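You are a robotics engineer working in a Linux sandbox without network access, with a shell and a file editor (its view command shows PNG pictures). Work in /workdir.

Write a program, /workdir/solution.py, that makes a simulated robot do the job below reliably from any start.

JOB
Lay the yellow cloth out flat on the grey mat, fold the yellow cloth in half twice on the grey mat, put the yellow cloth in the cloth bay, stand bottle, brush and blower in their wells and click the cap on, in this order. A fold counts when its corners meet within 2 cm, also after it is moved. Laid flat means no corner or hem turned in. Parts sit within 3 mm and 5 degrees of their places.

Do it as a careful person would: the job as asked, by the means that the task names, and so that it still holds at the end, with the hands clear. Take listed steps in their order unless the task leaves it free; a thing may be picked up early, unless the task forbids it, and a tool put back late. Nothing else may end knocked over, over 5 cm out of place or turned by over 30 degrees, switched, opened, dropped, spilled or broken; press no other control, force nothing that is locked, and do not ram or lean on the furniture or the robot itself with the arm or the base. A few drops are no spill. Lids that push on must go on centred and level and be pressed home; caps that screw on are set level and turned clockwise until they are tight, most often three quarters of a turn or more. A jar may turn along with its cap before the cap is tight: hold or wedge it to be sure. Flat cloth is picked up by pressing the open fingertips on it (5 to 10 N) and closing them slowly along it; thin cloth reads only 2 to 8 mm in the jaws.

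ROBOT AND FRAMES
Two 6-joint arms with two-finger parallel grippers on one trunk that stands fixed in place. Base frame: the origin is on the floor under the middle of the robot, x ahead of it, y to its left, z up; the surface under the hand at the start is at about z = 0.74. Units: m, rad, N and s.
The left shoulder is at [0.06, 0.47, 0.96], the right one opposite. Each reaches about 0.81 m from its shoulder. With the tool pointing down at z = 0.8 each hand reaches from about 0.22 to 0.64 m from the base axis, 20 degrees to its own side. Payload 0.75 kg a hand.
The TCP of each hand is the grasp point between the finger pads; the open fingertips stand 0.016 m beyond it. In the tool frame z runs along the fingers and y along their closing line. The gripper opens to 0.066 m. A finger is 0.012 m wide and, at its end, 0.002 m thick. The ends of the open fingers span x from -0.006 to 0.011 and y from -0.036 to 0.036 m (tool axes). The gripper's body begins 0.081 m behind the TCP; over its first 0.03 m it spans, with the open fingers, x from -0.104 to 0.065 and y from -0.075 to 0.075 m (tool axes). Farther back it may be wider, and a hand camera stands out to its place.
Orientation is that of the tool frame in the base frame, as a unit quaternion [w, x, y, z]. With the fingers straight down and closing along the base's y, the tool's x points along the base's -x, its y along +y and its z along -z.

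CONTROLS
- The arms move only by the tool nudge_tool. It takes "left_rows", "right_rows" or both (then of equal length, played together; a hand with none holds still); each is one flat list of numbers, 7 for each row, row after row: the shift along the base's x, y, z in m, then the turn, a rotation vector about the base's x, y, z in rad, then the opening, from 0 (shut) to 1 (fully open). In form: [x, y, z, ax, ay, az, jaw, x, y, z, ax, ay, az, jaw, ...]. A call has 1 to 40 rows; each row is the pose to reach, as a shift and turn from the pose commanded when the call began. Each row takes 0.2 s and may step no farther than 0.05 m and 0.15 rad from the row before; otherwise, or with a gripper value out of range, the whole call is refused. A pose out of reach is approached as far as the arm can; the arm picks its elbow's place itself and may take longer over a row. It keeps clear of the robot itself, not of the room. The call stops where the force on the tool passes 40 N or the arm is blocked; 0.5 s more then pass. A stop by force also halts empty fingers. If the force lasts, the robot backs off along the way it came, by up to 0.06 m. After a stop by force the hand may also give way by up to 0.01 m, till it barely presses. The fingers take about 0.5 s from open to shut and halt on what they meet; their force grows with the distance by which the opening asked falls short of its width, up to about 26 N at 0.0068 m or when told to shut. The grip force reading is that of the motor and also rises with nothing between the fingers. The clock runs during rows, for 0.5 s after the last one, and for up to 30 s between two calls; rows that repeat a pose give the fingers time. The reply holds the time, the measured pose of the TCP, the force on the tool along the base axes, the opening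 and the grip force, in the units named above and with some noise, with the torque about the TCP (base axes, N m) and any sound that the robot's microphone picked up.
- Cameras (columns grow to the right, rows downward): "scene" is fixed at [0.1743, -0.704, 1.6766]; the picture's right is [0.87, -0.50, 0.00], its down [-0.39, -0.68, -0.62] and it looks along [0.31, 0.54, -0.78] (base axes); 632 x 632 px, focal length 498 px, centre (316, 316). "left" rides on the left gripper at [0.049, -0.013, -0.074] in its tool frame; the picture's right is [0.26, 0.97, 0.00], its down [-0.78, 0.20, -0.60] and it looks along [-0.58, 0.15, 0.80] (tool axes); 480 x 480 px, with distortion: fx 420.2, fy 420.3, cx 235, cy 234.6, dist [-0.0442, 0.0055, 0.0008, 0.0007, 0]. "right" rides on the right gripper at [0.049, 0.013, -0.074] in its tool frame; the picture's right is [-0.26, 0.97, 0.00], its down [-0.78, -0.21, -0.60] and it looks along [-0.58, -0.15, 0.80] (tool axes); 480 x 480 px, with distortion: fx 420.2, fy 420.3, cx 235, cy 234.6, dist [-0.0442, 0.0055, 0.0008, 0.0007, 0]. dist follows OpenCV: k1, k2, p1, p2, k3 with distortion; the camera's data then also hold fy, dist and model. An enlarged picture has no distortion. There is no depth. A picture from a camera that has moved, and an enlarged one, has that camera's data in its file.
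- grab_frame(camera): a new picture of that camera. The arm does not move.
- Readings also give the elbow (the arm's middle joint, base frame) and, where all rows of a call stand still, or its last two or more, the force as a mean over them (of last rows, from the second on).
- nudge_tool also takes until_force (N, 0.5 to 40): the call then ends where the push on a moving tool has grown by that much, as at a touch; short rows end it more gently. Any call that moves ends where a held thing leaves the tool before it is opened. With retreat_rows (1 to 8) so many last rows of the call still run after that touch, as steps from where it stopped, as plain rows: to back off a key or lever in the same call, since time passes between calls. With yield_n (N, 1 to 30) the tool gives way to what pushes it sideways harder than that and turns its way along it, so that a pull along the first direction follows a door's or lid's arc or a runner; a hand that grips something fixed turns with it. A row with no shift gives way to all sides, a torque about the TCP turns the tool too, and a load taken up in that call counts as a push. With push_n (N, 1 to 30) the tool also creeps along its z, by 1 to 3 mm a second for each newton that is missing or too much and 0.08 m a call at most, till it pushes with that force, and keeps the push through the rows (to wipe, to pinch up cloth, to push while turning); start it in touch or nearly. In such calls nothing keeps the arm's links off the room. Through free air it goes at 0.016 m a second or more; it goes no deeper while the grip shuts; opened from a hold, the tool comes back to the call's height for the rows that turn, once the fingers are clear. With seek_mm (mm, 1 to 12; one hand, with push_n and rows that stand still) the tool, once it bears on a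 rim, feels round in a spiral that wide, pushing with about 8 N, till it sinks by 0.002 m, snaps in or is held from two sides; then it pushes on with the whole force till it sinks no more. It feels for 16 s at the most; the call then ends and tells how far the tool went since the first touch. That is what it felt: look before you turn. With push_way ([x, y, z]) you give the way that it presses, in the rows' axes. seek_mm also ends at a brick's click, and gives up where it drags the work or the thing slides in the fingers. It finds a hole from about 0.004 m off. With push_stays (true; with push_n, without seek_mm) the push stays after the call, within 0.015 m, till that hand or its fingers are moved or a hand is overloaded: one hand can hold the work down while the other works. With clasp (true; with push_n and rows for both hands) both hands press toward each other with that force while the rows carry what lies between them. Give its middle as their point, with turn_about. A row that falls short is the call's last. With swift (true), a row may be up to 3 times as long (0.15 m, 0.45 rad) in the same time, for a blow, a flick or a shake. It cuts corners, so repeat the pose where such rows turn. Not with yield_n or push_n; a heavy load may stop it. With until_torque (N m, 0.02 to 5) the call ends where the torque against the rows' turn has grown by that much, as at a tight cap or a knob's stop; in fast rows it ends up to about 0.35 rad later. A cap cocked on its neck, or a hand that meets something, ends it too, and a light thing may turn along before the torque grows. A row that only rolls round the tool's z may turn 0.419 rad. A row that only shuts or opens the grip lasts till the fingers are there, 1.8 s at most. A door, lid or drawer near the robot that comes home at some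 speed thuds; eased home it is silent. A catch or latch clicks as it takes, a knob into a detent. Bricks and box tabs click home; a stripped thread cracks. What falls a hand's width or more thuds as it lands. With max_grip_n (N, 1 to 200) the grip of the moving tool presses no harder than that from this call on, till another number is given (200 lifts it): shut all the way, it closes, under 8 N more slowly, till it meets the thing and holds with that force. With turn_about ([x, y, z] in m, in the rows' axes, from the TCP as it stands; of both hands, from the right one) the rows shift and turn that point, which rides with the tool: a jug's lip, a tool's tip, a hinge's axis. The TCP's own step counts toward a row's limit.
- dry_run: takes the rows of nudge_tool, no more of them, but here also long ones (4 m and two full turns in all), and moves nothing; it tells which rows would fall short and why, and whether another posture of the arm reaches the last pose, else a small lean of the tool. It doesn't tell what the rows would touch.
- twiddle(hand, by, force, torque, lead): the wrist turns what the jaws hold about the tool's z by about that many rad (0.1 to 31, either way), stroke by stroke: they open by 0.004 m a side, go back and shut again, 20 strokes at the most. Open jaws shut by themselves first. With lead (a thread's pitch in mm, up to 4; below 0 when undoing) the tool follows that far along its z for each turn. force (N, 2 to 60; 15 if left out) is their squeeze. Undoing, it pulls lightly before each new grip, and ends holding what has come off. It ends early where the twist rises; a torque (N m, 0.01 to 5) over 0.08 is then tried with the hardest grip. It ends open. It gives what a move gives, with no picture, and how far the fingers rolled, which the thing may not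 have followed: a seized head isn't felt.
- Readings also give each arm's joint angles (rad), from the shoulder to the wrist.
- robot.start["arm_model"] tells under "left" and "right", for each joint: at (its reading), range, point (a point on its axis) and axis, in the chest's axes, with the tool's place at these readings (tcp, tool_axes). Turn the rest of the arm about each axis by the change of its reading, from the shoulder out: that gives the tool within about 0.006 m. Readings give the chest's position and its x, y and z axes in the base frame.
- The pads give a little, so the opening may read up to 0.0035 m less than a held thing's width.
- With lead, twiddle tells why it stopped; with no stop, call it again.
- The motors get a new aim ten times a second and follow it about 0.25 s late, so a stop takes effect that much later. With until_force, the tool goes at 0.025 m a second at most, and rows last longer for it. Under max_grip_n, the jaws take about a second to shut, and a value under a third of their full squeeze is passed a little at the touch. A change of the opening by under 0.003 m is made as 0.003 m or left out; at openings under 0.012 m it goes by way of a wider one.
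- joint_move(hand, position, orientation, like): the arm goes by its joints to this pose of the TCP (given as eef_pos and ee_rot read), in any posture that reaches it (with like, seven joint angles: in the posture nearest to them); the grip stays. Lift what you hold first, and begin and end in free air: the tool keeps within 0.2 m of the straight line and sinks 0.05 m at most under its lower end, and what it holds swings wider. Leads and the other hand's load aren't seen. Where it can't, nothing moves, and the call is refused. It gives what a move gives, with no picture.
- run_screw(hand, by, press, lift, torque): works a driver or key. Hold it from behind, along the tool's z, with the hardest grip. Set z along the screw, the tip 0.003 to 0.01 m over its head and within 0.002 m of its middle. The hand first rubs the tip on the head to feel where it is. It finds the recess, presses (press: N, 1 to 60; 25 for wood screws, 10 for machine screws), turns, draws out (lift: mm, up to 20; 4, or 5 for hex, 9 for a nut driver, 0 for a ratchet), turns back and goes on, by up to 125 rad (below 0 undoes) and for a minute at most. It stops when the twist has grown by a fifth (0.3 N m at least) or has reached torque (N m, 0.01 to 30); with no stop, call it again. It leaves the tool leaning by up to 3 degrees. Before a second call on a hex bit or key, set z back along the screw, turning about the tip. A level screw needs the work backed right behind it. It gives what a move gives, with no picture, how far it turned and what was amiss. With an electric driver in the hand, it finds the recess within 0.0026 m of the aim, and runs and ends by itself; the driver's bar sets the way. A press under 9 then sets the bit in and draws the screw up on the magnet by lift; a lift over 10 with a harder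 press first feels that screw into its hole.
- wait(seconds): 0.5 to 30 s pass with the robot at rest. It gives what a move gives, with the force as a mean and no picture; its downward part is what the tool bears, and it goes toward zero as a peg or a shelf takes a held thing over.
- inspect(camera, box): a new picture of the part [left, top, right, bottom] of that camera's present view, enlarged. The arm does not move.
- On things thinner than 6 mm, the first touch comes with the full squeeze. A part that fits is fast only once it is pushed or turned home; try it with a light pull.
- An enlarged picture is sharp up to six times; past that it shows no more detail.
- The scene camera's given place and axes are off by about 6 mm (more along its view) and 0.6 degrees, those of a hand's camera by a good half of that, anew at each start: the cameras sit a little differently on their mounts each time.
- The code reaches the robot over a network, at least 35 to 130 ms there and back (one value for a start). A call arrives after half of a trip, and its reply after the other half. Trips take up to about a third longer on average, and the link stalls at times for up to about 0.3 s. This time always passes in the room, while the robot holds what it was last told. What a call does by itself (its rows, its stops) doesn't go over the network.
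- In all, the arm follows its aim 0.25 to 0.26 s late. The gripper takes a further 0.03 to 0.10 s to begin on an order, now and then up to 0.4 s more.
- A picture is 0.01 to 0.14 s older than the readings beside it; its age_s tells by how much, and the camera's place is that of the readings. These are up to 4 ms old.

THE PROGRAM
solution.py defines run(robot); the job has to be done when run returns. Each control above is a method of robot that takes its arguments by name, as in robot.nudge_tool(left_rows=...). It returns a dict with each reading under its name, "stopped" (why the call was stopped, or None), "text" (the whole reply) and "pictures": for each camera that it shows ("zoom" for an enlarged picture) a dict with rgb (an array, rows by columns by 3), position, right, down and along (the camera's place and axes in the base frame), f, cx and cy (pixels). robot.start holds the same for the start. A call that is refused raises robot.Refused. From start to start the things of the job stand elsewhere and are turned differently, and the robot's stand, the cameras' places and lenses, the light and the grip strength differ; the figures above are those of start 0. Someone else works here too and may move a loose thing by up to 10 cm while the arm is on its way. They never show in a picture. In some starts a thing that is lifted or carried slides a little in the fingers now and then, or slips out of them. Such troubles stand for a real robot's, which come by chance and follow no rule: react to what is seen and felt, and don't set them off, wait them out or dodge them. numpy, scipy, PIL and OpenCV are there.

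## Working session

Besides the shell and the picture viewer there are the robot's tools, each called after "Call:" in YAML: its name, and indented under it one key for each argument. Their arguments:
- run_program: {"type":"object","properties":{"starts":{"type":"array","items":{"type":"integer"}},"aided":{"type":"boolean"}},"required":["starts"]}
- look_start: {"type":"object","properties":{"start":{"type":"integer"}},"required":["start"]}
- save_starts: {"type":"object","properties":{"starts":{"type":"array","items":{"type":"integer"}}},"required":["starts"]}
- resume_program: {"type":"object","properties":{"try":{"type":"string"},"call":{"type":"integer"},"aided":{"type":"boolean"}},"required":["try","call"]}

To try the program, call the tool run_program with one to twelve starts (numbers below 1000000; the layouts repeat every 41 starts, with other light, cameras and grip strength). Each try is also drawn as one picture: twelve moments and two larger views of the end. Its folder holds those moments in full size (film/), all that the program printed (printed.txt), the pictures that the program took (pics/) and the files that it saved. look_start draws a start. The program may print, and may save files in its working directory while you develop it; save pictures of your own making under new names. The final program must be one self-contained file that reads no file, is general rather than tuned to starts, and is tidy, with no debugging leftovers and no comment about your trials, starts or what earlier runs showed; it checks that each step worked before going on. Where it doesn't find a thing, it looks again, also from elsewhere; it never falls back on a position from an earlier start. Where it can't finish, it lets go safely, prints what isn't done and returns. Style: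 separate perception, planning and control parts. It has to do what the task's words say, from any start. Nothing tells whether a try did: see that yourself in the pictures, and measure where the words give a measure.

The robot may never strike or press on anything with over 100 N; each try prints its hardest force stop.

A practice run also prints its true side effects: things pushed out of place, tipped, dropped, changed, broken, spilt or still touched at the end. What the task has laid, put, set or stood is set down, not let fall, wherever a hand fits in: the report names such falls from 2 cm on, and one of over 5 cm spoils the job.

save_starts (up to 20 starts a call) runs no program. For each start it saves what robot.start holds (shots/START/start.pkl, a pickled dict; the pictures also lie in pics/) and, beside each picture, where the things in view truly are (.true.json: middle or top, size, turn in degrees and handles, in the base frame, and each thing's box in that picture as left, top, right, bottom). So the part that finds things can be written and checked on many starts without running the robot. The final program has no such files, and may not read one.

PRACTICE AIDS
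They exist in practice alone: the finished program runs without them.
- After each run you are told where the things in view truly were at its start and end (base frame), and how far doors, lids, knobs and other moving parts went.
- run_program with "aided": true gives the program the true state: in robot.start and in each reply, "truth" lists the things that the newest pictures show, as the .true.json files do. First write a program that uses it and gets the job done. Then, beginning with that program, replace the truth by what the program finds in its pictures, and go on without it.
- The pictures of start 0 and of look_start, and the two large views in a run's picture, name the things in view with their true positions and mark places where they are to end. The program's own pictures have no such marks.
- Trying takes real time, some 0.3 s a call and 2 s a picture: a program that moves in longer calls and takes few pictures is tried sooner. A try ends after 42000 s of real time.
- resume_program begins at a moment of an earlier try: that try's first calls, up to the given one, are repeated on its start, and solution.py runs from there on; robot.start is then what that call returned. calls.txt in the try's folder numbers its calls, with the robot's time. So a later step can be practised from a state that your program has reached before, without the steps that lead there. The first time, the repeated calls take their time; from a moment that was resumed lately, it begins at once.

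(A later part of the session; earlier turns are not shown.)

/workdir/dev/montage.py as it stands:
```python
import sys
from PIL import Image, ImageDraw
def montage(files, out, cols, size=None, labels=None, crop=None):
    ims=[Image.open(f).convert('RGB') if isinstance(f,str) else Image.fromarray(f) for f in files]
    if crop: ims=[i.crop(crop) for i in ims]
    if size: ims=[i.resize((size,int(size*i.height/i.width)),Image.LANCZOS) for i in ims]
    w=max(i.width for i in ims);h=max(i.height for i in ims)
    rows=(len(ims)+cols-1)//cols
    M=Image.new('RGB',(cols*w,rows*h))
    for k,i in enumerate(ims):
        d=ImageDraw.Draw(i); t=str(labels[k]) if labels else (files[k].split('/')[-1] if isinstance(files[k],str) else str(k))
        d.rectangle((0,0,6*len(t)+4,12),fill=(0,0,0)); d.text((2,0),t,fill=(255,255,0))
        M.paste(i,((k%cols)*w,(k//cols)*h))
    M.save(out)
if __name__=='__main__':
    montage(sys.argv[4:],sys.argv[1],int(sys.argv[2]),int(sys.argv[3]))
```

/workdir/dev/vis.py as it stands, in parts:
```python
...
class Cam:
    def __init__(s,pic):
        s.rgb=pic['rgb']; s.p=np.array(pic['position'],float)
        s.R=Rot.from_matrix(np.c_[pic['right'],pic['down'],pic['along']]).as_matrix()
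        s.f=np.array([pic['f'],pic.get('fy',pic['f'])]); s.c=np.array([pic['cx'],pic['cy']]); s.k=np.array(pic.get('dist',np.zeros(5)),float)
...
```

```bash
mkdir -p /workdir/src && cd /workdir && cat > src/a_head.py <<'EOF'
"""Pack the screen cleaning kit: spread and fold the cloth, stow it, stand the parts, click the cap on.

The file has five parts: the known shapes, kinematics, perception, planning, and control with the job itself.
All poses are true poses in a frame whose table top is z = TABLE; the arms' readings are mapped into it by a
calibration that the program makes from its own pictures.
"""
import cv2
import numpy as np
from scipy import ndimage
from scipy.optimize import least_squares
from scipy.spatial.transform import Rotation

HANDS = ("left", "right")
UP = np.array([0.0, 0.0, 1.0])

# ======================================================================================================
# Known shapes (m)
# ======================================================================================================
TABLE = 0.74
BOARD_TOP = 0.748
BAY_FLOOR = 0.752
CASE_TOP = 0.776
MAT_HALF = 0.2
# In the case's frame the origin is the middle of the cloth bay and x points to the wells.
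BOARD_BOX = (-0.176, 0.164, -0.13, 0.13)
CASE_BOX = (-0.102, 0.160, -0.103, 0.103)
BLOCK_BOX = (0.099, 0.157, -0.1, 0.1)
WELLS = {"bottle": (0.128, 0.062, 0.0168), "brush": (0.128, 0.004, 0.0103), "blower": (0.128, -0.058, 0.0208)}

JAW_SPAN = 0.066
TIP = np.array([0.004, 0.0, 0.016])  # middle of the fingertips in the tool frame
# Outline of the open +y finger as its camera sees it: inner edge, tip, outer edge.
FINGER = np.array([[-0.0211, 0.0379, -0.0455], [-0.0002, 0.0323, 0.0143], [0.0094, 0.0323, 0.0143],
                   [0.0094, 0.0347, 0.0143], [0.0186, 0.0533, -0.0305]])


class Failed(Exception):
    """A step could not be done."""
EOF
cat > src/b_kin.py <<'EOF'
# ======================================================================================================
# Geometry and kinematics
# ======================================================================================================
SHOULDER = {"left": np.array([0.06, 0.47, 0.96]), "right": np.array([0.06, -0.47, 0.96])}
SIDE = {"left": -1.0, "right": 1.0}
UPPER_ARM = np.array([0.0595, 0.0, 0.3])
FOREARM = 0.3
WRIST_TO_TCP = 0.1997
JOINT_LOW = np.array([-2.9, -1.7, 0.33, -2.9, -1.75, -2.93])
JOINT_HIGH = np.array([2.9, 1.17, 2.95, 2.9, 2.13, 2.93])
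EASY_POSTURE = np.array([0.0, 0.0, 1.5, 0.0, 1.5, 0.0])


def unit(v):
    v = np.asarray(v, float)
    return v / np.maximum(np.linalg.norm(v, axis=-1, keepdims=True), 1e-12)


def norm(v):
    return np.linalg.norm(v, axis=-1)


def at_height(xy, z):
    xy = np.asarray(xy, float)[..., :2]
    return np.concatenate([xy, np.broadcast_to(z, xy.shape[:-1])[..., None]], -1)


def bearing(v):
    return np.arctan2(v[1], v[0])


def heading(angle):
    return np.array([np.cos(angle), np.sin(angle), 0.0])


def wrap(angle, period=2 * np.pi):
    return (angle + period / 2) % period - period / 2


def rot_y(a):
    c, s = np.cos(a), np.sin(a)
    return np.array([[c, 0, s], [0, 1.0, 0], [-s, 0, c]])


def rot_z(a):
    c, s = np.cos(a), np.sin(a)
    return np.array([[c, -s, 0], [s, c, 0], [0, 0, 1.0]])


def rot_exp(v):
    return cv2.Rodrigues(np.asarray(v, float))[0]


def rot_log(r):
    return Rotation.from_matrix(r).as_rotvec()


class Pose:
    """A place p and a turn r (columns: the frame's axes)."""

    def __init__(self, p, r):
        self.p, self.r = np.asarray(p, float), np.asarray(r, float)

    def __matmul__(self, other):
        return Pose(self.p + self.r @ other.p, self.r @ other.r)

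    def __call__(self, points):
        return np.asarray(points) @ self.r.T + self.p

    def inv(self):
        return Pose(-self.p @ self.r, self.r.T)

    def shifted(self, by):
        return Pose(self.p + by, self.r)

    def towards(self, other, t):
        return Pose(self.p + t * (other.p - self.p), rot_exp(t * rot_log(other.r @ self.r.T)) @ self.r)

    def gap(self, other):
        """Distance and angle to another pose."""
        cosine = (np.trace(other.r @ self.r.T) - 1) / 2
        return norm(other.p - self.p), np.arccos(np.clip(cosine, -1, 1))


def camera_mount(hand):
    side = SIDE[hand]
    axes = np.array([[-0.256 * side, 0.9667, 0.0], [-0.7756, -0.2055 * side, -0.5968],
                     [-0.577, -0.1527 * side, 0.8024]]).T
    return Pose([0.0487, 0.0129 * side, -0.0737], Rotation.from_matrix(axes).as_matrix())


CAMERA_MOUNT = {hand: camera_mount(hand) for hand in HANDS}


def tool_turn(facing, tilt=0.0, roll=0.0):
    """Fingers down and closing across the bearing `facing`, then tilted that way and rolled."""
    return rot_z(facing) @ rot_y(np.pi - tilt) @ rot_z(-roll)


def arm_frames(hand, q):
    """Joint axes, a point on each axis, and the tool's pose for the six joint angles q."""
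    shoulder = SHOULDER[hand]
    waist = rot_z(q[0])
    upper = waist @ rot_y(q[1])
    elbow = shoulder + upper @ UPPER_ARM
    fore = upper @ rot_y(q[2])
    wrist = elbow + FOREARM * fore[:, 2]
    rolled = fore @ rot_z(q[3])
    tool = rolled @ rot_y(q[4]) @ rot_z(q[5])
    axes = np.array([UP, waist[:, 1], waist[:, 1], fore[:, 2], rolled[:, 1], tool[:, 2]])
    points = np.array([shoulder, shoulder, elbow, wrist, wrist, wrist])
    return axes, points, Pose(wrist + WRIST_TO_TCP * tool[:, 2], tool)


def forward(hand, q):
    return arm_frames(hand, q)[2]


def inverse(hand, pose, like):
    """The elbow-up joint angles for a tool pose that lie nearest to `like`, or None."""
    wrist = pose.p - WRIST_TO_TCP * pose.r[:, 2] - SHOULDER[hand]
    upper, crank = norm(UPPER_ARM), np.arctan2(UPPER_ARM[0], UPPER_ARM[2])
    cosine = (wrist @ wrist - upper ** 2 - FOREARM ** 2) / (2 * upper * FOREARM)
    if abs(cosine) > 1:
        return None
    bend = np.arccos(cosine)
    lean = np.arctan2(np.hypot(*wrist[:2]), wrist[2]) - np.arctan2(FOREARM * np.sin(bend), upper + FOREARM * cosine)
    arm = [bearing(wrist), lean - crank, bend + crank]
    m = (rot_z(arm[0]) @ rot_y(lean + bend)).T @ pose.r
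    options = [np.array(arm + [np.arctan2(s * m[1, 2], s * m[0, 2]), s * np.arccos(np.clip(m[2, 2], -1, 1)),
                               np.arctan2(s * m[2, 1], -s * m[2, 0])]) for s in (1, -1)]
    return min(options, key=lambda q: np.abs(q - like).sum())


def within_limits(q):
    return q is not None and bool(np.all(q >= JOINT_LOW) and np.all(q <= JOINT_HIGH))


def servo_lead(hand, q):
    """How far each joint's aim must lead it: the sag under gravity, and the friction's half width."""
    axes, points, tool = arm_frames(hand, q)
    shoulder, elbow, wrist = points[0], points[2], points[3]
    masses = [(0.79, shoulder + 0.68 * (elbow - shoulder), 1), (0.73, elbow + 0.62 * (wrist - elbow), 2),
              (0.82, wrist + 0.096 * tool.r[:, 2], 4)]
    load = np.zeros(6)
    for mass, centre, last in masses:
        levers = (centre - points)[:last + 1]
        load[:last + 1] += 9.81 * mass * (axes[:last + 1, 1] * levers[:, 0] - axes[:last + 1, 0] * levers[:, 1])
    sag = -1e-3 * np.array([0, 3.1, 1.5, 10.0, 5.0, 0]) * load
    friction = 1e-3 * (np.array([2.5, 7.0, 7.0, 4.5, 5.0, 4.5]) + np.array([0, 1.6, 0, 0, 0, 0]) * np.abs(load))
    return sag, friction


class ArmModel:
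    """One arm with the errors of its readings: base shift and turn, joint zeros, camera shift and turn."""
    PRIOR = np.array([0.005] * 3 + [0.008] * 3 + [0.04, 0.015, 0.015, 0.08, 0.03, 0.05] + [0.0035] * 3 + [0.004] * 3)

    def __init__(self, hand, errors):
        self.hand = hand
        turn = rot_exp(errors[3:6])
        self.base = Pose(SHOULDER[hand] + errors[:3] - turn @ SHOULDER[hand], turn)
        self.zeros = errors[6:12]
        self.mount = Pose(CAMERA_MOUNT[hand].p + errors[12:15], CAMERA_MOUNT[hand].r @ rot_exp(errors[15:18]))

    def tool(self, q):
        return self.base @ forward(self.hand, q + self.zeros)

    def true_tool(self, q, read):
        return self.tool(q) @ forward(self.hand, q).inv() @ read

    def joints(self, pose, like=EASY_POSTURE):
        """The joint readings at which the tool truly has this pose, or None if it is out of reach."""
        q = inverse(self.hand, self.base.inv() @ pose, like)
        return q - self.zeros if q is not None and within_limits(q - self.zeros) else None
EOF
cat > src/c_calib.py <<'EOF'
# ======================================================================================================
# Perception: pictures and calibration
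# ======================================================================================================
# Colours as (log R/G, log B/G, log G); only differences between them are used, so light and cast drop out.
COLOURS = {"table": (-0.24, 0.19, 0.0), "mat": (-0.055, 0.025, -0.33), "board": (-0.43, -0.17, -0.2),
           "board side": (-0.05, -0.2, -0.6), "case": (-0.2, 0.35, -0.75), "block": (-0.045, 0.045, 0.0),
           "block side": (-0.045, 0.045, -0.45), "well": (-0.07, 0.08, -0.95)}
COLOUR_SPREAD = np.array([0.09, 0.09, 0.42])


def sample(image, pixels, outside=9.0):
    pixels = np.asarray(pixels, np.float32)
    flat = pixels.reshape(-1, 2)
    width = 4096
    padded = np.zeros((-(-max(len(flat), 1) // width) * width, 2), np.float32)
    padded[:len(flat)] = flat
    values = cv2.remap(image, padded.reshape(-1, width, 2), None, cv2.INTER_LINEAR,
                       borderMode=cv2.BORDER_CONSTANT, borderValue=(outside,) * 4)
    return values.reshape((-1,) + image.shape[2:])[:len(flat)].reshape(pixels.shape[:-1] + image.shape[2:])


def fill(image, polygon, value):
    cv2.fillPoly(image, [np.round(np.clip(polygon, -3000, 3000) * 16).astype(np.int32)], value, shift=4)


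class View:
    """A picture with its camera. `pose` is the camera's true pose as far as it is known."""

    def __init__(self, camera, picture, joints, opening):
        self.camera, self.rgb, self.joints, self.opening = camera, picture["rgb"], joints, opening
        axes = np.column_stack([picture["right"], picture["down"], picture["along"]])
        self.read = Pose(picture["position"], Rotation.from_matrix(axes).as_matrix())
        self.pose = self.read
        self.focal = np.array([picture["f"], picture.get("fy", picture["f"])], float)
        self.centre = np.array([picture["cx"], picture["cy"]], float)
        self.dist = np.array(picture.get("dist", np.zeros(5)), float)
        self.size = np.array(self.rgb.shape[1::-1])

    def colours(self, blur=0.7):
        logs = np.log(cv2.GaussianBlur(self.rgb.astype(np.float32), (0, 0), blur) + 4)
        return np.dstack([logs[..., 0] - logs[..., 1], logs[..., 2] - logs[..., 1], logs[..., 1]])

    def project(self, points, pose=None):
        pose = pose or self.pose
        local = (np.asarray(points) - pose.p) @ pose.r
        xy = np.clip(local[..., :2] / np.maximum(local[..., 2:], 1e-3), -2, 2)
        x, y, k = xy[..., 0], xy[..., 1], self.dist
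        r2 = x * x + y * y
        gain = 1 + r2 * (k[0] + r2 * (k[1] + r2 * k[4]))
        return self.centre + self.focal * np.stack([x * gain + 2 * k[2] * x * y + k[3] * (r2 + 2 * x * x),
                                                    y * gain + k[2] * (r2 + 2 * y * y) + 2 * k[3] * x * y], -1)

    def rays(self, pixels):
        pixels = np.asarray(pixels, float)
        matrix = np.array([[self.focal[0], 0, self.centre[0]], [0, self.focal[1], self.centre[1]], [0, 0, 1]])
        xy = cv2.undistortPoints(pixels.reshape(-1, 1, 2), matrix, self.dist).reshape(pixels.shape)
        return unit(at_height(xy, 1.0) @ self.pose.r.T)

    def on_plane(self, pixels, z):
        rays = self.rays(pixels)
        return self.pose.p + rays * ((z - self.pose.p[2]) / np.minimum(rays[..., 2], -1e-3))[..., None]

    def shows(self, points, margin=0):
        pixels = self.project(points)
        ahead = (np.asarray(points) - self.pose.p) @ self.pose.r[:, 2] > 0.03
        return ahead & np.all((pixels >= margin) & (pixels <= self.size - 1 - margin), -1)

    def edge_normals(self, points, tangents, pose=None):
        pixels = self.project(points, pose)
        along = unit(self.project(points + 1e-3 * unit(tangents), pose) - pixels)
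        return pixels, np.column_stack([-along[:, 1], along[:, 0]])

    def sharpen(self, pixels, normals):
        """Move edge pixels along their normals to the middle of the colour step."""
        steps = np.arange(-2.5, 2.6, 0.25)
        image = cv2.GaussianBlur(self.rgb.astype(np.float32), (0, 0), 0.6)
        lines = sample(image, pixels[:, None] + steps[:, None] * normals[:, None])
        change = lines[:, -3:].mean(1) - lines[:, :3].mean(1)
        slope = np.maximum(((lines[:, 2:] - lines[:, :-2]) * change[:, None]).sum(-1), 0) ** 2 + 1e-6
        return pixels + normals * np.clip(slope @ steps[1:-1] / slope.sum(1), -1, 1)[:, None]


def rectangle(box, z):
    x0, x1, y0, y1 = box
    return np.array([[x0, y0, z], [x1, y0, z], [x1, y1, z], [x0, y1, z]])


def circle(x, y, radius, z, n=24):
    angles = np.linspace(0, 2 * np.pi, n, endpoint=False)
    return np.column_stack([x + radius * np.cos(angles), y + radius * np.sin(angles), np.full(n, z)])


def outline_points(polygon, step):
    """Points along a closed polygon, and its direction at each."""
    points, tangents = [], []
    for a, b in zip(polygon, np.roll(polygon, -1, 0)):
        n = max(1, int(norm(b - a) / step))
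        points.append(a + (np.arange(n)[:, None] + 0.5) / n * (b - a))
        tangents.append(np.tile(b - a, (n, 1)))
    return np.vstack(points), np.vstack(tangents)


def fixture_faces(name, eye):
    """The faces of the mat or of the case on its board that are seen from `eye`, back to front."""
    if name == "mat":
        return [(rectangle((-MAT_HALF, MAT_HALF) * 2, TABLE + 0.0005), "mat")]
    faces = []
    for box, foot, top, colour, side in ((BOARD_BOX, TABLE, BOARD_TOP, "board", "board side"),
                                         (CASE_BOX, BOARD_TOP, CASE_TOP, "case", "case")):
        rim = rectangle(box, top)
        for a, b in zip(rim, np.roll(rim, -1, 0)):
            if np.cross(b - a, UP) @ (eye - a) > 0:
                faces.append((np.array([a, b, at_height(b, foot), at_height(a, foot)]), side))
        faces.append((rim, colour))
    block = rectangle(BLOCK_BOX, CASE_TOP)
    if eye[0] < BLOCK_BOX[0]:
        faces.append((np.vstack([block[[0, 3]], at_height(block[[3, 0]], BAY_FLOOR)]), "block side"))
    faces.append((block, "block"))
    return faces + [(circle(*well, CASE_TOP), "well") for well in WELLS.values()]


def fixture_edges(view, pose, fixtures, gap):
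    """The fixtures' edges as a camera at `pose` should see them: points, directions, colour steps, weights, owners."""
    border = 120
    faces = [(frame(polygon), colour, owner) for owner, (name, frame) in enumerate(fixtures.items())
             for polygon, colour in fixture_faces(name, frame.inv()(pose.p))]
    labels = np.zeros(view.size[::-1] + 2 * border, np.uint8)
    for index, (polygon, _, _) in enumerate(faces):
        bent = np.vstack([np.linspace(a, b, 6) for a, b in zip(polygon, np.roll(polygon, -1, 0))])
        fill(labels, view.project(bent, pose) + border, index + 1)
    colours = np.array([COLOURS["table"]] + [COLOURS[colour] for _, colour, _ in faces])
    found = []
    for index, (polygon, colour, owner) in enumerate(faces):
        if colour in ("case", "block side"):
            continue
        points, tangents = outline_points(polygon, 0.006 if colour in ("block", "well") else 0.01)
        pixels, normals = view.edge_normals(points, tangents, pose)
        keep = ((points - pose.p) @ pose.r[:, 2] > 0.05) & np.all((pixels > -110) & (pixels < view.size + 110), 1)
        sides = [labels[tuple(np.round(pixels[keep] + border + s * gap * normals[keep]).astype(int).T[::-1])]
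                 for s in (1, -1)]
        step = colours[sides[0]] - colours[sides[1]]
        seen = (np.maximum(*sides) == index + 1) & np.any(step != 0, 1)
        weight = 0.3 if colour.startswith("board") else 1.0
        found.append((points[keep][seen], tangents[keep][seen], step[seen], np.full(seen.sum(), weight),
                      np.full(seen.sum(), owner)))
    return [np.concatenate(column) for column in zip(*found)]


def step_match(seen, expected):
    return np.exp(-0.5 * (((seen - expected) / COLOUR_SPREAD) ** 2).sum(-1))


def find_steps(colours, pixels, normals, expected, reach):
    """Search along the normals for the expected colour steps. Gives the pixels, and which were found."""
    offsets = np.arange(-reach - 3, reach + 3.1, 0.5)
    lines = sample(colours, pixels[:, None] + offsets[:, None] * normals[:, None])
    expected = expected[:, None]
    weights = expected / COLOUR_SPREAD ** 2
    slope = ((lines[:, 6:-2] - lines[:, 2:-6]) * weights).sum(-1) / (weights * expected).sum(-1)
    fitting = np.where(step_match(lines[:, 8:] - lines[:, :-8], expected) > 0.1, slope, 0)
    rows, best = np.arange(len(pixels)), fitting[:, 2:-2].argmax(1) + 2
    before, peak, after = slope[rows, best - 2], slope[rows, best], slope[rows, best + 2]
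    found = (fitting[rows, best] > 0.3) & (peak >= before) & (peak >= after)
    shift = offsets[4:-4][best] + np.clip((before - after) / (2 * (before - 2 * peak + after) - 1e-9), -1, 1)
    return pixels + shift[:, None] * normals, found


def aim_roughly(view, pose, fixtures, reach, rolls):
    """Turn the camera's pose so that the fixtures' edges fall near those in the picture."""
    colours = view.colours(1.5)
    points, tangents, expected = (column[::2] for column in fixture_edges(view, pose, fixtures, 4)[:3])
    grid = np.arange(-reach, reach + 1, 4)
    shifts = np.stack(np.meshgrid(grid, grid), -1).reshape(-1, 1, 2)
    best_score, best = 0.0, pose
    for roll in rolls:
        rolled = Pose(pose.p, pose.r @ rot_z(roll))
        pixels, normals = view.edge_normals(points, tangents, rolled)
        seen = sample(colours, pixels + shifts + 4 * normals) - sample(colours, pixels + shifts - 4 * normals)
        scores = np.maximum(0, step_match(seen, expected) - 1.5 * step_match(0, expected)).sum(1)
        if scores.max() > best_score:
            du, dv = shifts[scores.argmax(), 0] / view.focal
            best_score, best = scores.max(), Pose(pose.p, rolled.r @ rot_exp([dv, -du, 0]))
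    return best


def nudged(pose, by):
    return Pose(pose.p + by[:3], pose.r @ rot_exp(by[3:6]))


def numeric_jacobian(function, size, step=1e-5):
    value = function(np.zeros(size))
    return value, np.column_stack([(function(step * e) - value) / step for e in np.eye(size)])


class Calibration:
    """Both arms' errors, the scene camera's error and the places of mat and case, fitted to all pictures."""
    SLOTS = {"left": slice(0, 18), "right": slice(18, 36), "scene": slice(36, 42)}
    FIXTURES = slice(42, 48)
    PRIOR = np.concatenate([ArmModel.PRIOR, ArmModel.PRIOR, [0.007] * 3, [0.008] * 3, [0.03, 0.03, 0.1] * 2])
    UNSTEADINESS = np.array([3e-4] * 3 + [7e-4] * 3)  # of a single picture's pose, beyond the model

    def __init__(self, mat, case):
        """mat and case: rough (x, y, yaw)."""
        self.rough = np.concatenate([mat, case])
        self.sightings, self.finger_sightings = [], []
        self.covariance = np.diag(self.PRIOR ** 2)
        self.adopt(np.zeros(48))

    def adopt(self, errors):
        self.errors = errors
        self.arm = {hand: ArmModel(hand, errors[self.SLOTS[hand]]) for hand in HANDS}
        self.fixtures = self.frames(errors[self.FIXTURES])
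        self.mat, self.case = self.fixtures["mat"], self.fixtures["case"]

    def frames(self, errors):
        places = (self.rough + errors).reshape(2, 3)
        return {name: Pose([x, y, 0], rot_z(yaw)) for name, (x, y, yaw) in zip(("mat", "case"), places)}

    def camera_pose(self, view):
        if view.camera == "scene":
            return nudged(view.read, self.errors[self.SLOTS["scene"]])
        arm = self.arm[view.camera]
        return arm.true_tool(view.joints[view.camera], view.read @ CAMERA_MOUNT[view.camera].inv()) @ arm.mount

    def pose_jacobian(self, view, pose):
        """How the camera's pose and the fixtures' places follow from the errors."""
        jacobian = np.zeros((12, 48))
        jacobian[6:, self.FIXTURES] = np.eye(6)
        own = jacobian[:6, self.SLOTS[view.camera]]
        if view.camera == "scene":
            own[:] = np.eye(6)
            return jacobian
        arm = self.arm[view.camera]
        axes, points, tool = arm_frames(view.camera, view.joints[view.camera] + arm.zeros)
        axes, points = np.vstack([np.eye(3), axes]), np.vstack([points[[0, 0, 0]], points])
        own[:3, :3], own[:3, 12:15], own[3:, 15:18] = np.eye(3), tool.r, np.eye(3)
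        own[:3, 3:12], own[3:, 3:12] = np.cross(axes, pose.p - points).T, (axes @ pose.r).T
        return jacobian

    def edge_residuals(self, view, pose, places, edges):
        """Pixel residuals of found edges, and their Jacobian for the camera's pose and the fixtures' places."""
        local, owners, pixels, normals, weights = edges

        def residuals(by):
            mat, case = self.frames(places + by[6:]).values()
            points = np.where(owners[:, None] == 0, mat(local), case(local))
            return weights * ((view.project(points, nudged(pose, by)) - pixels) * normals).sum(1)
        return numeric_jacobian(residuals, 12)

    def register(self, view):
        """Fit the fixtures to a picture. Gives the fitted pose and places with their information, or None."""
        start = self.camera_pose(view)
        jacobian = self.pose_jacobian(view, start)
        spread = jacobian @ self.covariance @ jacobian.T + np.diag(np.r_[3 * self.UNSTEADINESS, [1e-4] * 6] ** 2)
        relative = np.sqrt(np.diag(spread))
        pose, places, colours = start, self.errors[self.FIXTURES].copy(), view.colours()
        rough = relative[3:6].max() > 0.007
        if rough:
            rolls = np.radians([-6, -4, -2, 0, 2, 4, 6] if relative[5] > 0.015 else [0])
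            pose = aim_roughly(view, pose, self.fixtures, 72 if relative[3:6].max() > 0.015 else 32, rolls)
        stiffness = np.linalg.inv(spread)
        for reach in (14, 10, 6, 3, 2) if rough else (8, 4, 2):
            fixtures = self.frames(places)
            points, tangents, expected, weights, owners = fixture_edges(view, pose, fixtures, 2.5)
            pixels, normals = view.edge_normals(points, tangents, pose)
            pixels, found = find_steps(colours, pixels, normals, expected, reach)
            if found.sum() < 30:
                return None
            if reach <= 3:
                pixels = view.sharpen(pixels, normals)
            local = np.where(owners[:, None] == 0, fixtures["mat"].inv()(points), fixtures["case"].inv()(points))
            edges = [column[found] for column in (local, owners, pixels, normals, weights)]
            scale = max(0.5, reach / 5)
            for _ in range(3):
                residuals, slopes = self.edge_residuals(view, pose, places, edges)
                trust = 1 / (scale ** 2 + residuals ** 2)
                information = slopes.T @ (trust[:, None] * slopes)
                drift = np.r_[pose.p - start.p, rot_log(start.r.T @ pose.r), places - self.errors[self.FIXTURES]]
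                step = -np.linalg.solve(information + stiffness, slopes.T @ (trust * residuals) + stiffness @ drift)
                pose, places = nudged(pose, step), places + step[6:]
        if np.median(np.abs(residuals)) > 0.4 or drift @ stiffness @ drift > 60:
            return None
        slack = np.diag(np.r_[self.UNSTEADINESS, [0] * 6] ** 2)
        return pose, places, np.linalg.solve(np.eye(12) + information @ slack, information)

    def add(self, view):
        """Learn from a picture of the fixtures, and give it its best pose."""
        fit = self.register(view)
        if fit is not None:
            self.sightings.append((view, *fit))
            self.solve()
        view.pose = self.camera_pose(view)
        return fit is not None

    def add_fingers(self, view):
        """Learn where a hand's camera sits from the outline of its open fingers."""
        points, tangents = [], []
        for side in (1, -1):
            for a, b, n in ((0, 1, 24), (1, 2, 8), (3, 4, 20)):
                points.append(np.linspace(FINGER[a], FINGER[b], n + 4)[2:-2] * [1, side, 1])
                tangents.append(np.tile((FINGER[a] - FINGER[b]) * [1, side, 1] * side, (n, 1)))
        points, tangents = np.vstack(points), np.vstack(tangents)
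        grey = cv2.GaussianBlur(view.rgb.astype(np.float32).mean(2), (0, 0), 0.8)
        prior, mount = ArmModel.PRIOR[12:], CAMERA_MOUNT[view.camera]
        errors = self.errors[self.SLOTS[view.camera]][12:].copy()
        for reach in (34, 24, 12, 6, 3):
            pixels, normals = view.edge_normals(points, tangents, nudged(mount, errors))
            offsets = np.arange(-reach - 2, reach + 2.1, 0.5)
            lines = sample(grey, pixels[:, None] + offsets[:, None] * normals[:, None], np.nan)
            rise = np.nan_to_num(lines[:, 4:] - lines[:, :-4])
            best = (rise / (np.nan_to_num(lines[:, :-4], nan=255) + 10) ** 2).argmax(1)
            found = rise[np.arange(len(best)), best] > 8
            pixels = pixels + normals * offsets[2:-2][best][:, None]
            for _ in range(2):
                pixels = view.sharpen(pixels, normals)
            scale = max(0.5, reach / 6)
            for _ in range(4):
                residuals, slopes = numeric_jacobian(
                    lambda by: ((view.project(points, nudged(mount, errors + by)) - pixels) * normals).sum(1), 6)
                trust = found / (scale ** 2 + residuals ** 2) / 8
                information = slopes.T @ (trust[:, None] * slopes)
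                errors -= np.linalg.solve(information + np.diag(prior ** -2.0),
                                          slopes.T @ (trust * residuals) + errors / prior ** 2)
        if (found & (np.abs(residuals) < 0.7)).sum() >= 50:
            self.finger_sightings.append((view.camera, errors, information))
            self.solve()

    def solve(self):
        for _ in range(3):
            normal, gradient = np.diag(self.PRIOR ** -2.0), self.errors / self.PRIOR ** 2
            for view, fitted, places, information in self.sightings:
                pose = self.camera_pose(view)
                jacobian = self.pose_jacobian(view, pose)
                miss = np.r_[pose.p - fitted.p, rot_log(fitted.r.T @ pose.r), self.errors[self.FIXTURES] - places]
                trust = 1.0 if view is self.sightings[-1][0] else 1 / (1 + miss @ information @ miss / 30)
                normal = normal + trust * jacobian.T @ information @ jacobian
                gradient = gradient + trust * jacobian.T @ information @ miss
            for hand, errors, information in self.finger_sightings:
                slot = slice(self.SLOTS[hand].start + 12, self.SLOTS[hand].stop)
                normal[slot, slot] += information
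                gradient[slot] += information @ (self.errors[slot] - errors)
            self.covariance = np.linalg.inv(normal)
            self.adopt(self.errors - self.covariance @ gradient)
        for view, *_ in self.sightings:
            view.pose = self.camera_pose(view)

    def doubt(self, hand, point):
        """The standard error of the hand's place near a point, relative to the case."""
        q = self.arm[hand].joints(Pose(point, tool_turn(bearing(point - SHOULDER[hand]), 0.3)))
        if q is None:
            return np.inf
        axes, points, _ = arm_frames(hand, q)
        axes, points = np.vstack([np.eye(3), axes]), np.vstack([points[[0, 0, 0]], points])
        jacobian = np.zeros((3, 48))
        jacobian[:, self.SLOTS[hand]][:, :12] = np.hstack([np.eye(3), np.cross(axes, point - points).T])
        jacobian[:, 45:48] = -np.column_stack([np.eye(3)[:, :2], np.cross(UP, point - self.case.p)])
        return np.sqrt(np.trace(jacobian @ self.covariance @ jacobian.T))


def robot_mask(view, arms):
    """Pixels that the robot itself may cover."""
    mask = np.zeros(view.size[::-1], np.uint8)
    for hand in HANDS:
        if hand == view.camera:
            tool = view.pose @ arms[hand].mount.inv()
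            inward = np.array([0, (JAW_SPAN - view.opening[hand]) / 2 + 0.001, 0])
            hull = np.vstack([FINGER + [0, 0, 0.002], [[0.035, 0.036, -0.05], [0.035, 0.08, -0.06],
                                                       [-0.03, 0.037, -0.06], [-0.03, 0.08, -0.06]]]) - inward
            for side in (1, -1):
                points = hull * [1, side, 1]
                pairs = np.linspace(points[:, None], points[None], 8).reshape(-1, 3)
                pairs = tool(pairs)[(tool(pairs) - view.pose.p) @ view.pose.r[:, 2] > 0.01]
                fill(mask, cv2.convexHull(view.project(pairs).astype(np.float32))[:, 0], 1)
            mask = cv2.dilate(mask, np.ones((5, 5), np.uint8))
            continue
        for centre, radius in zip(*robot_balls(arms[hand], view.joints[hand])):
            depth = (centre - view.pose.p) @ view.pose.r[:, 2]
            if depth > 0.05:
                pixel = tuple(int(v) for v in np.clip(view.project(centre), -5000, 5000))
                cv2.circle(mask, pixel, int(1.1 * radius * view.focal[0] / depth) + 2, 1, -1)
    return mask > 0


# Balls (x, y, z, radius) that cover a gripper, in its tool frame.
GRIPPER_BALLS = np.array(
    [[0.004, y, 0.006, 0.011] for y in (-0.034, -0.017, 0, 0.017, 0.034)]
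    + [[0.002, y, -0.015, 0.016] for y in (-0.038, 0, 0.038)] + [[0, y, -0.045, 0.024] for y in (-0.044, 0, 0.044)]
    + [[0, y, -0.088, 0.032] for y in (-0.05, 0, 0.05)] + [[0.047, y, -0.09, 0.02] for y in (-0.013, 0.013)]
    + [[-0.045, 0, -0.11, 0.028], [-0.078, -0.012, -0.108, 0.028], [-0.078, 0.012, -0.108, 0.028],
       [0, 0, -0.13, 0.042], [0, 0, -0.165, 0.04]])


def robot_balls(arm, q):
    """Centres and radii of balls that cover an arm; the gripper's come first."""
    _, points, tool = arm_frames(arm.hand, q + arm.zeros)
    shoulder, elbow, wrist = points[0], points[2], points[3]
    centres = np.vstack([tool(GRIPPER_BALLS[:, :3]), np.linspace(wrist, elbow, 8), np.linspace(elbow, shoulder, 8),
                         shoulder - np.outer([0.06, 0.12], UP)])
    return arm.base(centres), np.r_[GRIPPER_BALLS[:, 3], [0.045] * 8, [0.05] * 8, 0.08, 0.11]


def table_colour(colours):
    """The commonest bluish colour among samples from the table's plane."""
    bluish = colours[(colours[:, 1] - colours[:, 0] > 0.15) & (colours[:, 1] > -0.05) & (colours[:, 2] < 8)]
    bluish = bluish[::max(1, len(bluish) // 1500)]
    if len(bluish) < 20:
        return None
    bluish = bluish[bluish[:, 2] > np.percentile(bluish[:, 2], 90) - 0.55]
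    near = norm(bluish[:, None, :2] - bluish[None, :, :2]) < 0.05
    return np.median(bluish[near[near.sum(1).argmax()]], 0)


def find_fixtures(views, arms):
    """Rough (x, y, yaw) of the mat and the case from pictures, by matching top views; None if either is not seen."""
    cell, corner, shape = 0.01, np.array([-0.1, -1.1]), (120, 190)
    ground = at_height(corner + cell * np.stack(np.indices(shape), -1), BOARD_TOP)
    names = ("table", "mat", "board", "case")
    votes = np.zeros(shape + (len(names),), np.float32)
    seen = np.zeros(shape, np.float32)
    for view in views:
        pixels = view.project(ground)
        clear = view.shows(ground) & (sample(robot_mask(view, arms).astype(np.float32), pixels) < 0.5)
        colours = sample(view.colours(1.2), pixels)
        table = table_colour(colours[clear & (ground[..., 0] > 0.25)])
        if table is None:
            continue
        for k, name in enumerate(names):
            miss = (colours - table - np.subtract(COLOURS[name], COLOURS["table"])) / [0.08, 0.08, 0.35]
            votes[..., k] += clear * np.exp(-0.5 * (miss ** 2).sum(-1))
        seen += clear
    votes /= np.maximum(seen, 1)[..., None]
    local = at_height(cell * (np.stack(np.indices((59, 59)), -1) - 29), 0.0)
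    places = []
    for name, yaws in (("mat", np.arange(-45, 45, 3)), ("case", np.arange(-180, 180, 4))):
        best = (0.0, None)
        for yaw in np.radians(yaws):
            x, y = (local @ rot_z(yaw))[..., :2].transpose(2, 0, 1)

            def inside(box, grow=0.0):
                return (x > box[0] - grow) & (x < box[1] + grow) & (y > box[2] - grow) & (y < box[3] + grow)
            pattern = np.zeros(local.shape[:2] + (len(names),), np.float32)
            if name == "mat":
                box = (-MAT_HALF, MAT_HALF) * 2
                pattern[inside(box, 0.03)], pattern[inside(box)] = (1, -1, 0, 0), (-1, 1, -1, -1)
            else:
                pattern[inside(BOARD_BOX, 0.02)], pattern[inside(BOARD_BOX)] = (0.3, 0, -1, 0), (-1, -1, 2, -1)
                pattern[inside(CASE_BOX)], pattern[inside(BLOCK_BOX)] = (-0.5, -0.5, -2, 2), (-0.5, 1, -1, -1)
            scores = cv2.matchTemplate(votes, pattern, cv2.TM_CCORR) / np.maximum(pattern, 0).sum()
            if scores.max() > best[0]:
                index = np.array(np.unravel_index(scores.argmax(), scores.shape))
                best = (scores.max(), np.r_[corner + cell * (index + 29), yaw])
        if best[0] < 0.1:
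            return None
        places.append(best[1])
    return places
EOF
cat > dev/lib.py <<'EOF'
import os,glob,pickle,sys,json
os.environ.setdefault('OMP_NUM_THREADS','1'); os.environ.setdefault('OPENBLAS_NUM_THREADS','1')
for _f in sorted(glob.glob('/workdir/src/*.py')): exec(compile(open(_f).read(),_f,'exec'))
np.set_printoptions(precision=4,suppress=True,linewidth=170)
from montage import montage
def rd_joints(r):
    return {h:np.array(r[h+'_joint angles'])[[0,1,3,4,5,6]]*[SIDE[h],1,1,SIDE[h],1,SIDE[h]] for h in HANDS}
def mkview(cam,pic,r): return View(cam,pic,rd_joints(r),{h:r[h+'_opening'] for h in HANDS})
def shot(i):
    s=pickle.load(open(f'/workdir/shots/{i}/start.pkl','rb')); T={}
    for c in ['scene','left','right']:
        for x in json.load(open(f'/workdir/shots/{i}/pics/000_{c}.true.json'))['things']: T[x['name']]=x
    return {c:mkview(c,s['pictures'][c],s) for c in s['pictures']},T
SHOTS=list(range(46))+[82,83,1000,2001]
EOF
cat > dev/t_find.py <<'EOF'
from lib import *
import time
arms={h:ArmModel(h,np.zeros(18)) for h in HANDS}
for i in SHOTS:
    V,T=shot(i); t=time.time()
    bay=np.array(T['cloth bay']['top'][:2]); mat=bay+[.012,.35]
    f=find_fixtures([V['scene']],arms)
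    if f is None: print(i,'none'); continue
    s='%4d mat %s case %s'%(i,((f[0]-np.r_[mat,0])*[1000,1000,57]).round(),((f[1]-np.r_[bay,0])*[1000,1000,57]).round())
    c=Calibration(*f); ok=[c.add(V['scene'])]
    for h in HANDS: c.add_fingers(V[h]); ok.append(c.add(V[h]))
    print(s,[int(o) for o in ok],len(c.finger_sightings),((c.mat.p[:2]-mat)*1000).round(),((c.case.p[:2]-bay)*1000).round(),np.degrees([bearing(c.mat.r[:,0]),bearing(c.case.r[:,0])]).round(1),round(time.time()-t,1))
EOF
cd dev; python3 t_find.py
```

```text
   0 mat [ -5. -10.   0.] case [-3. -0.  0.] [1, 1, 1] 2 [ 3. -5.] [ 1. -5.] [-0.1 -0.1] 1.2
   1 mat [-15.  10.   0.] case [-3. -0.  0.] [1, 1, 1] 2 [-4.  2.] [-3.  2.] [0.3 0. ] 1.1
   2 mat [-5. -0.  0.] case [-3. 10.  0.] [1, 1, 1] 2 [5. 5.] [4. 5.] [-0.  0.] 1.0
   3 mat [  5. -10.   0.] case [17. -0.  0.] [1, 1, 1] 2 [7. 5.] [5. 5.] [-0.1  0. ] 1.0
   4 mat [ -5. -20.   0.] case [ -3. -10.   0.] [1, 1, 1] 2 [-1.  7.] [-0.  7.] [0.2 0.4] 1.0
   5 mat [-25.  -0.   0.] case [-13.  10.   0.] [1, 1, 1] 2 [-6. 11.] [-3. 10.] [0.4 0.5] 1.0
   6 mat [25. 10.  0.] case [17. 10.  0.] [1, 1, 1] 2 [4. 3.] [2. 3.] [-0.2 -0.2] 1.0
   7 mat [-35. -20.   0.] case [-23. -10.   0.] [1, 1, 1] 2 [ 3. -5.] [ 2. -5.] [-0.2  0. ] 1.0
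   8 mat [ -5. -10.   0.] case [-3. -0.  0.] [1, 1, 1] 2 [3. 2.] [-0.  1.] [-0.4 -0.5] 1.0
   9 mat [-15.  20.   3.] case [-3. 20.  0.] [1, 0, 1] 2 [-2. -1.] [ 0. -1.] [0.3 0.3] 0.9
  10 mat [-35. -30.   0.] case [-13. -20.   0.] [1, 1, 1] 2 [-5.  3.] [-5.  3.] [ 0. -0.] 1.0
  11 mat [-295.   -0.  -45.] case [-13.  -0.   0.] [1, 0, 1] 2 [-246.  -22.] [-11.   3.] [-44.2  -1.3] 0.9
  12 mat [  5. -10.   0.] case [ 7. 10.  4.] [1, 1, 1] 2 [-3.  4.] [0. 4.] [0.5 0.5] 1.0
  13 mat [-15. -30.   0.] case [ -3. -20.   0.] [1, 1, 1] 2 [-0. -0.] [-0. -1.] [-0.   0.1] 1.0
  14 mat [-5. -0.  0.] case [-3. 10.  0.] [1, 1, 1] 2 [-3.  3.] [-1.  2.] [0.3 0.5] 0.9
  15 mat [ 5. -0.  0.] case [ 7. 10.  0.] [1, 1, 1] 2 [ 3. -2.] [-0. -1.] [-0.2 -0.2] 0.9
  16 mat [-25. -20.   0.] case [-13. -10.   0.] [1, 1, 1] 2 [-4. -4.] [-5. -4.] [-0.1 -0.1] 0.9
  17 mat [5. 0. 0.] case [ 7. 10.  0.] [1, 1, 1] 2 [-0.  4.] [0. 4.] [0.1 0.2] 1.0
  18 mat [-5. -0.  0.] case [ -3. -10.   0.] [1, 1, 1] 2 [ 4. -6.] [ 3. -6.] [-0.2 -0.3] 0.9
  19 mat [-15. -10.   0.] case [-3. -0.  0.] [1, 1, 1] 2 [ 2. -5.] [-1. -5.] [-0.5 -0.5] 0.9
  20 mat [ 35. -10.   0.] case [27. -0.  0.] [1, 1, 1] 2 [12.  1.] [10.  1.] [-0.2 -0.2] 1.1
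  21 mat [-5. -0.  0.] case [-3. -0.  0.] [1, 1, 1] 2 [  3. -10.] [ -1. -10.] [-0.6 -0.9] 1.0
22 none
  23 mat [ -5. -10.   0.] case [-3. -0.  0.] [1, 1, 1] 2 [ 2. -4.] [ 1. -4.] [-0.1 -0.1] 1.1
  24 mat [ -5. -10.   0.] case [-3. -0.  0.] [1, 1, 1] 2 [-1.  3.] [0. 2.] [0.4 0.5] 1.2
  25 mat [ 5. 10.  0.] case [ 7. -0.  0.] [1, 1, 1] 2 [-5.  9.] [-5. 10.] [0.2 0. ] 1.0
  26 mat [-5.  0.  0.] case [-3. 10.  0.] [1, 1, 1] 2 [0. 5.] [-0.  5.] [-0.  0.] 1.0
  27 mat [-5. 10.  0.] case [ 7. -0.  0.] [1, 1, 1] 2 [-1.  1.] [-0.  1.] [0.2 0.2] 0.9
  28 mat [-5. -0.  0.] case [ 7. 10.  0.] [1, 1, 1] 2 [-0.  6.] [1. 6.] [0.3 0.3] 1.0
  29 mat [ 5. 10.  0.] case [ 7. 10.  0.] [1, 1, 1] 2 [3. 6.] [4. 5.] [0.4 0.4] 1.0
  30 mat [  5. -20.   0.] case [  7. -10.   0.] [1, 1, 1] 2 [ 5. -3.] [ 5. -3.] [0.  0.2] 1.0
  31 mat [5. 0. 0.] case [17. -0.  0.] [1, 0, 1] 2 [3. 4.] [1. 4.] [-0.2 -0.1] 1.0
  32 mat [ 5. -0.  0.] case [ 7. 10.  0.] [1, 1, 1] 2 [-3.  5.] [-3.  5.] [0.  0.1] 0.9
33 none
  34 mat [-25.  10.   0.] case [-23.  20.   0.] [1, 1, 1] 2 [-4.  9.] [-4.  9.] [0.1 0.2] 1.0
  35 mat [-5. 10.  0.] case [ 7. 10.  0.] [1, 1, 1] 2 [0. 8.] [1. 9.] [ 0.1 -0. ] 1.1
  36 mat [-15.  10.   0.] case [-3. 20.  0.] [1, 1, 1] 2 [-6.  7.] [-6.  7.] [0.2 0.3] 1.0
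  37 mat [ 5. 10.  0.] case [ 7. -0.  0.] [1, 1, 1] 2 [-0.  2.] [1. 2.] [0.3 0.3] 1.0
  38 mat [-5. 10.  0.] case [-3. -0.  0.] [1, 1, 1] 2 [-4.  4.] [-5.  4.] [-0.1 -0.1] 1.0
  39 mat [5. 0. 0.] case [ 7. -0.  0.] [1, 1, 1] 2 [0. 3.] [0. 3.] [ 0.  -0.1] 1.0
  40 mat [-245.   50.  -45.] case [  7. -10.   0.] [1, 0, 1] 2 [-252.   67.] [ 5. -9.] [-43.4  -0.5] 0.9
  41 mat [-25. -30.   0.] case [-13. -10.   0.] [1, 1, 1] 2 [-4. -4.] [-3. -4.] [0.2 0.2] 0.9
  42 mat [ 5. -0.  0.] case [ 7. 10.  0.] [1, 1, 1] 2 [2. 1.] [0. 1.] [-0.1 -0. ] 1.0
  43 mat [-15. -10.   0.] case [-3. -0.  0.] [1, 1, 1] 2 [-0.  0.] [-1.  0.] [0. 0.] 1.4
  44 mat [-5. -0.  0.] case [ 7. 10.  0.] [1, 1, 1] 2 [ 2. -3.] [-1. -3.] [-0.2  0. ] 1.1
  45 mat [-15. -10.   0.] case [-13.  -0.   0.] [1, 1, 1] 2 [-5.  2.] [-4.  1.] [0.3 0.4] 1.0
  82 mat [-5. 10.  0.] case [-3. 20.  0.] [1, 1, 1] 2 [-2.  3.] [1. 3.] [0.5 0.6] 1.0
  83 mat [  5. -10.   0.] case [ 7. -0.  0.] [1, 1, 1] 2 [-1. -3.] [-2. -3.] [-0.2 -0.1] 1.0
1000 mat [-45. -20.   0.] case [-23. -10.   0.] [1, 1, 1] 2 [-8.  2.] [-7.  2.] [0.1 0.1] 1.0
2001 mat [ 5. -0.  0.] case [-3. -0.  0.] [1, 1, 1] 2 [3. 2.] [1. 2.] [-0.4 -0.2] 1.0
```

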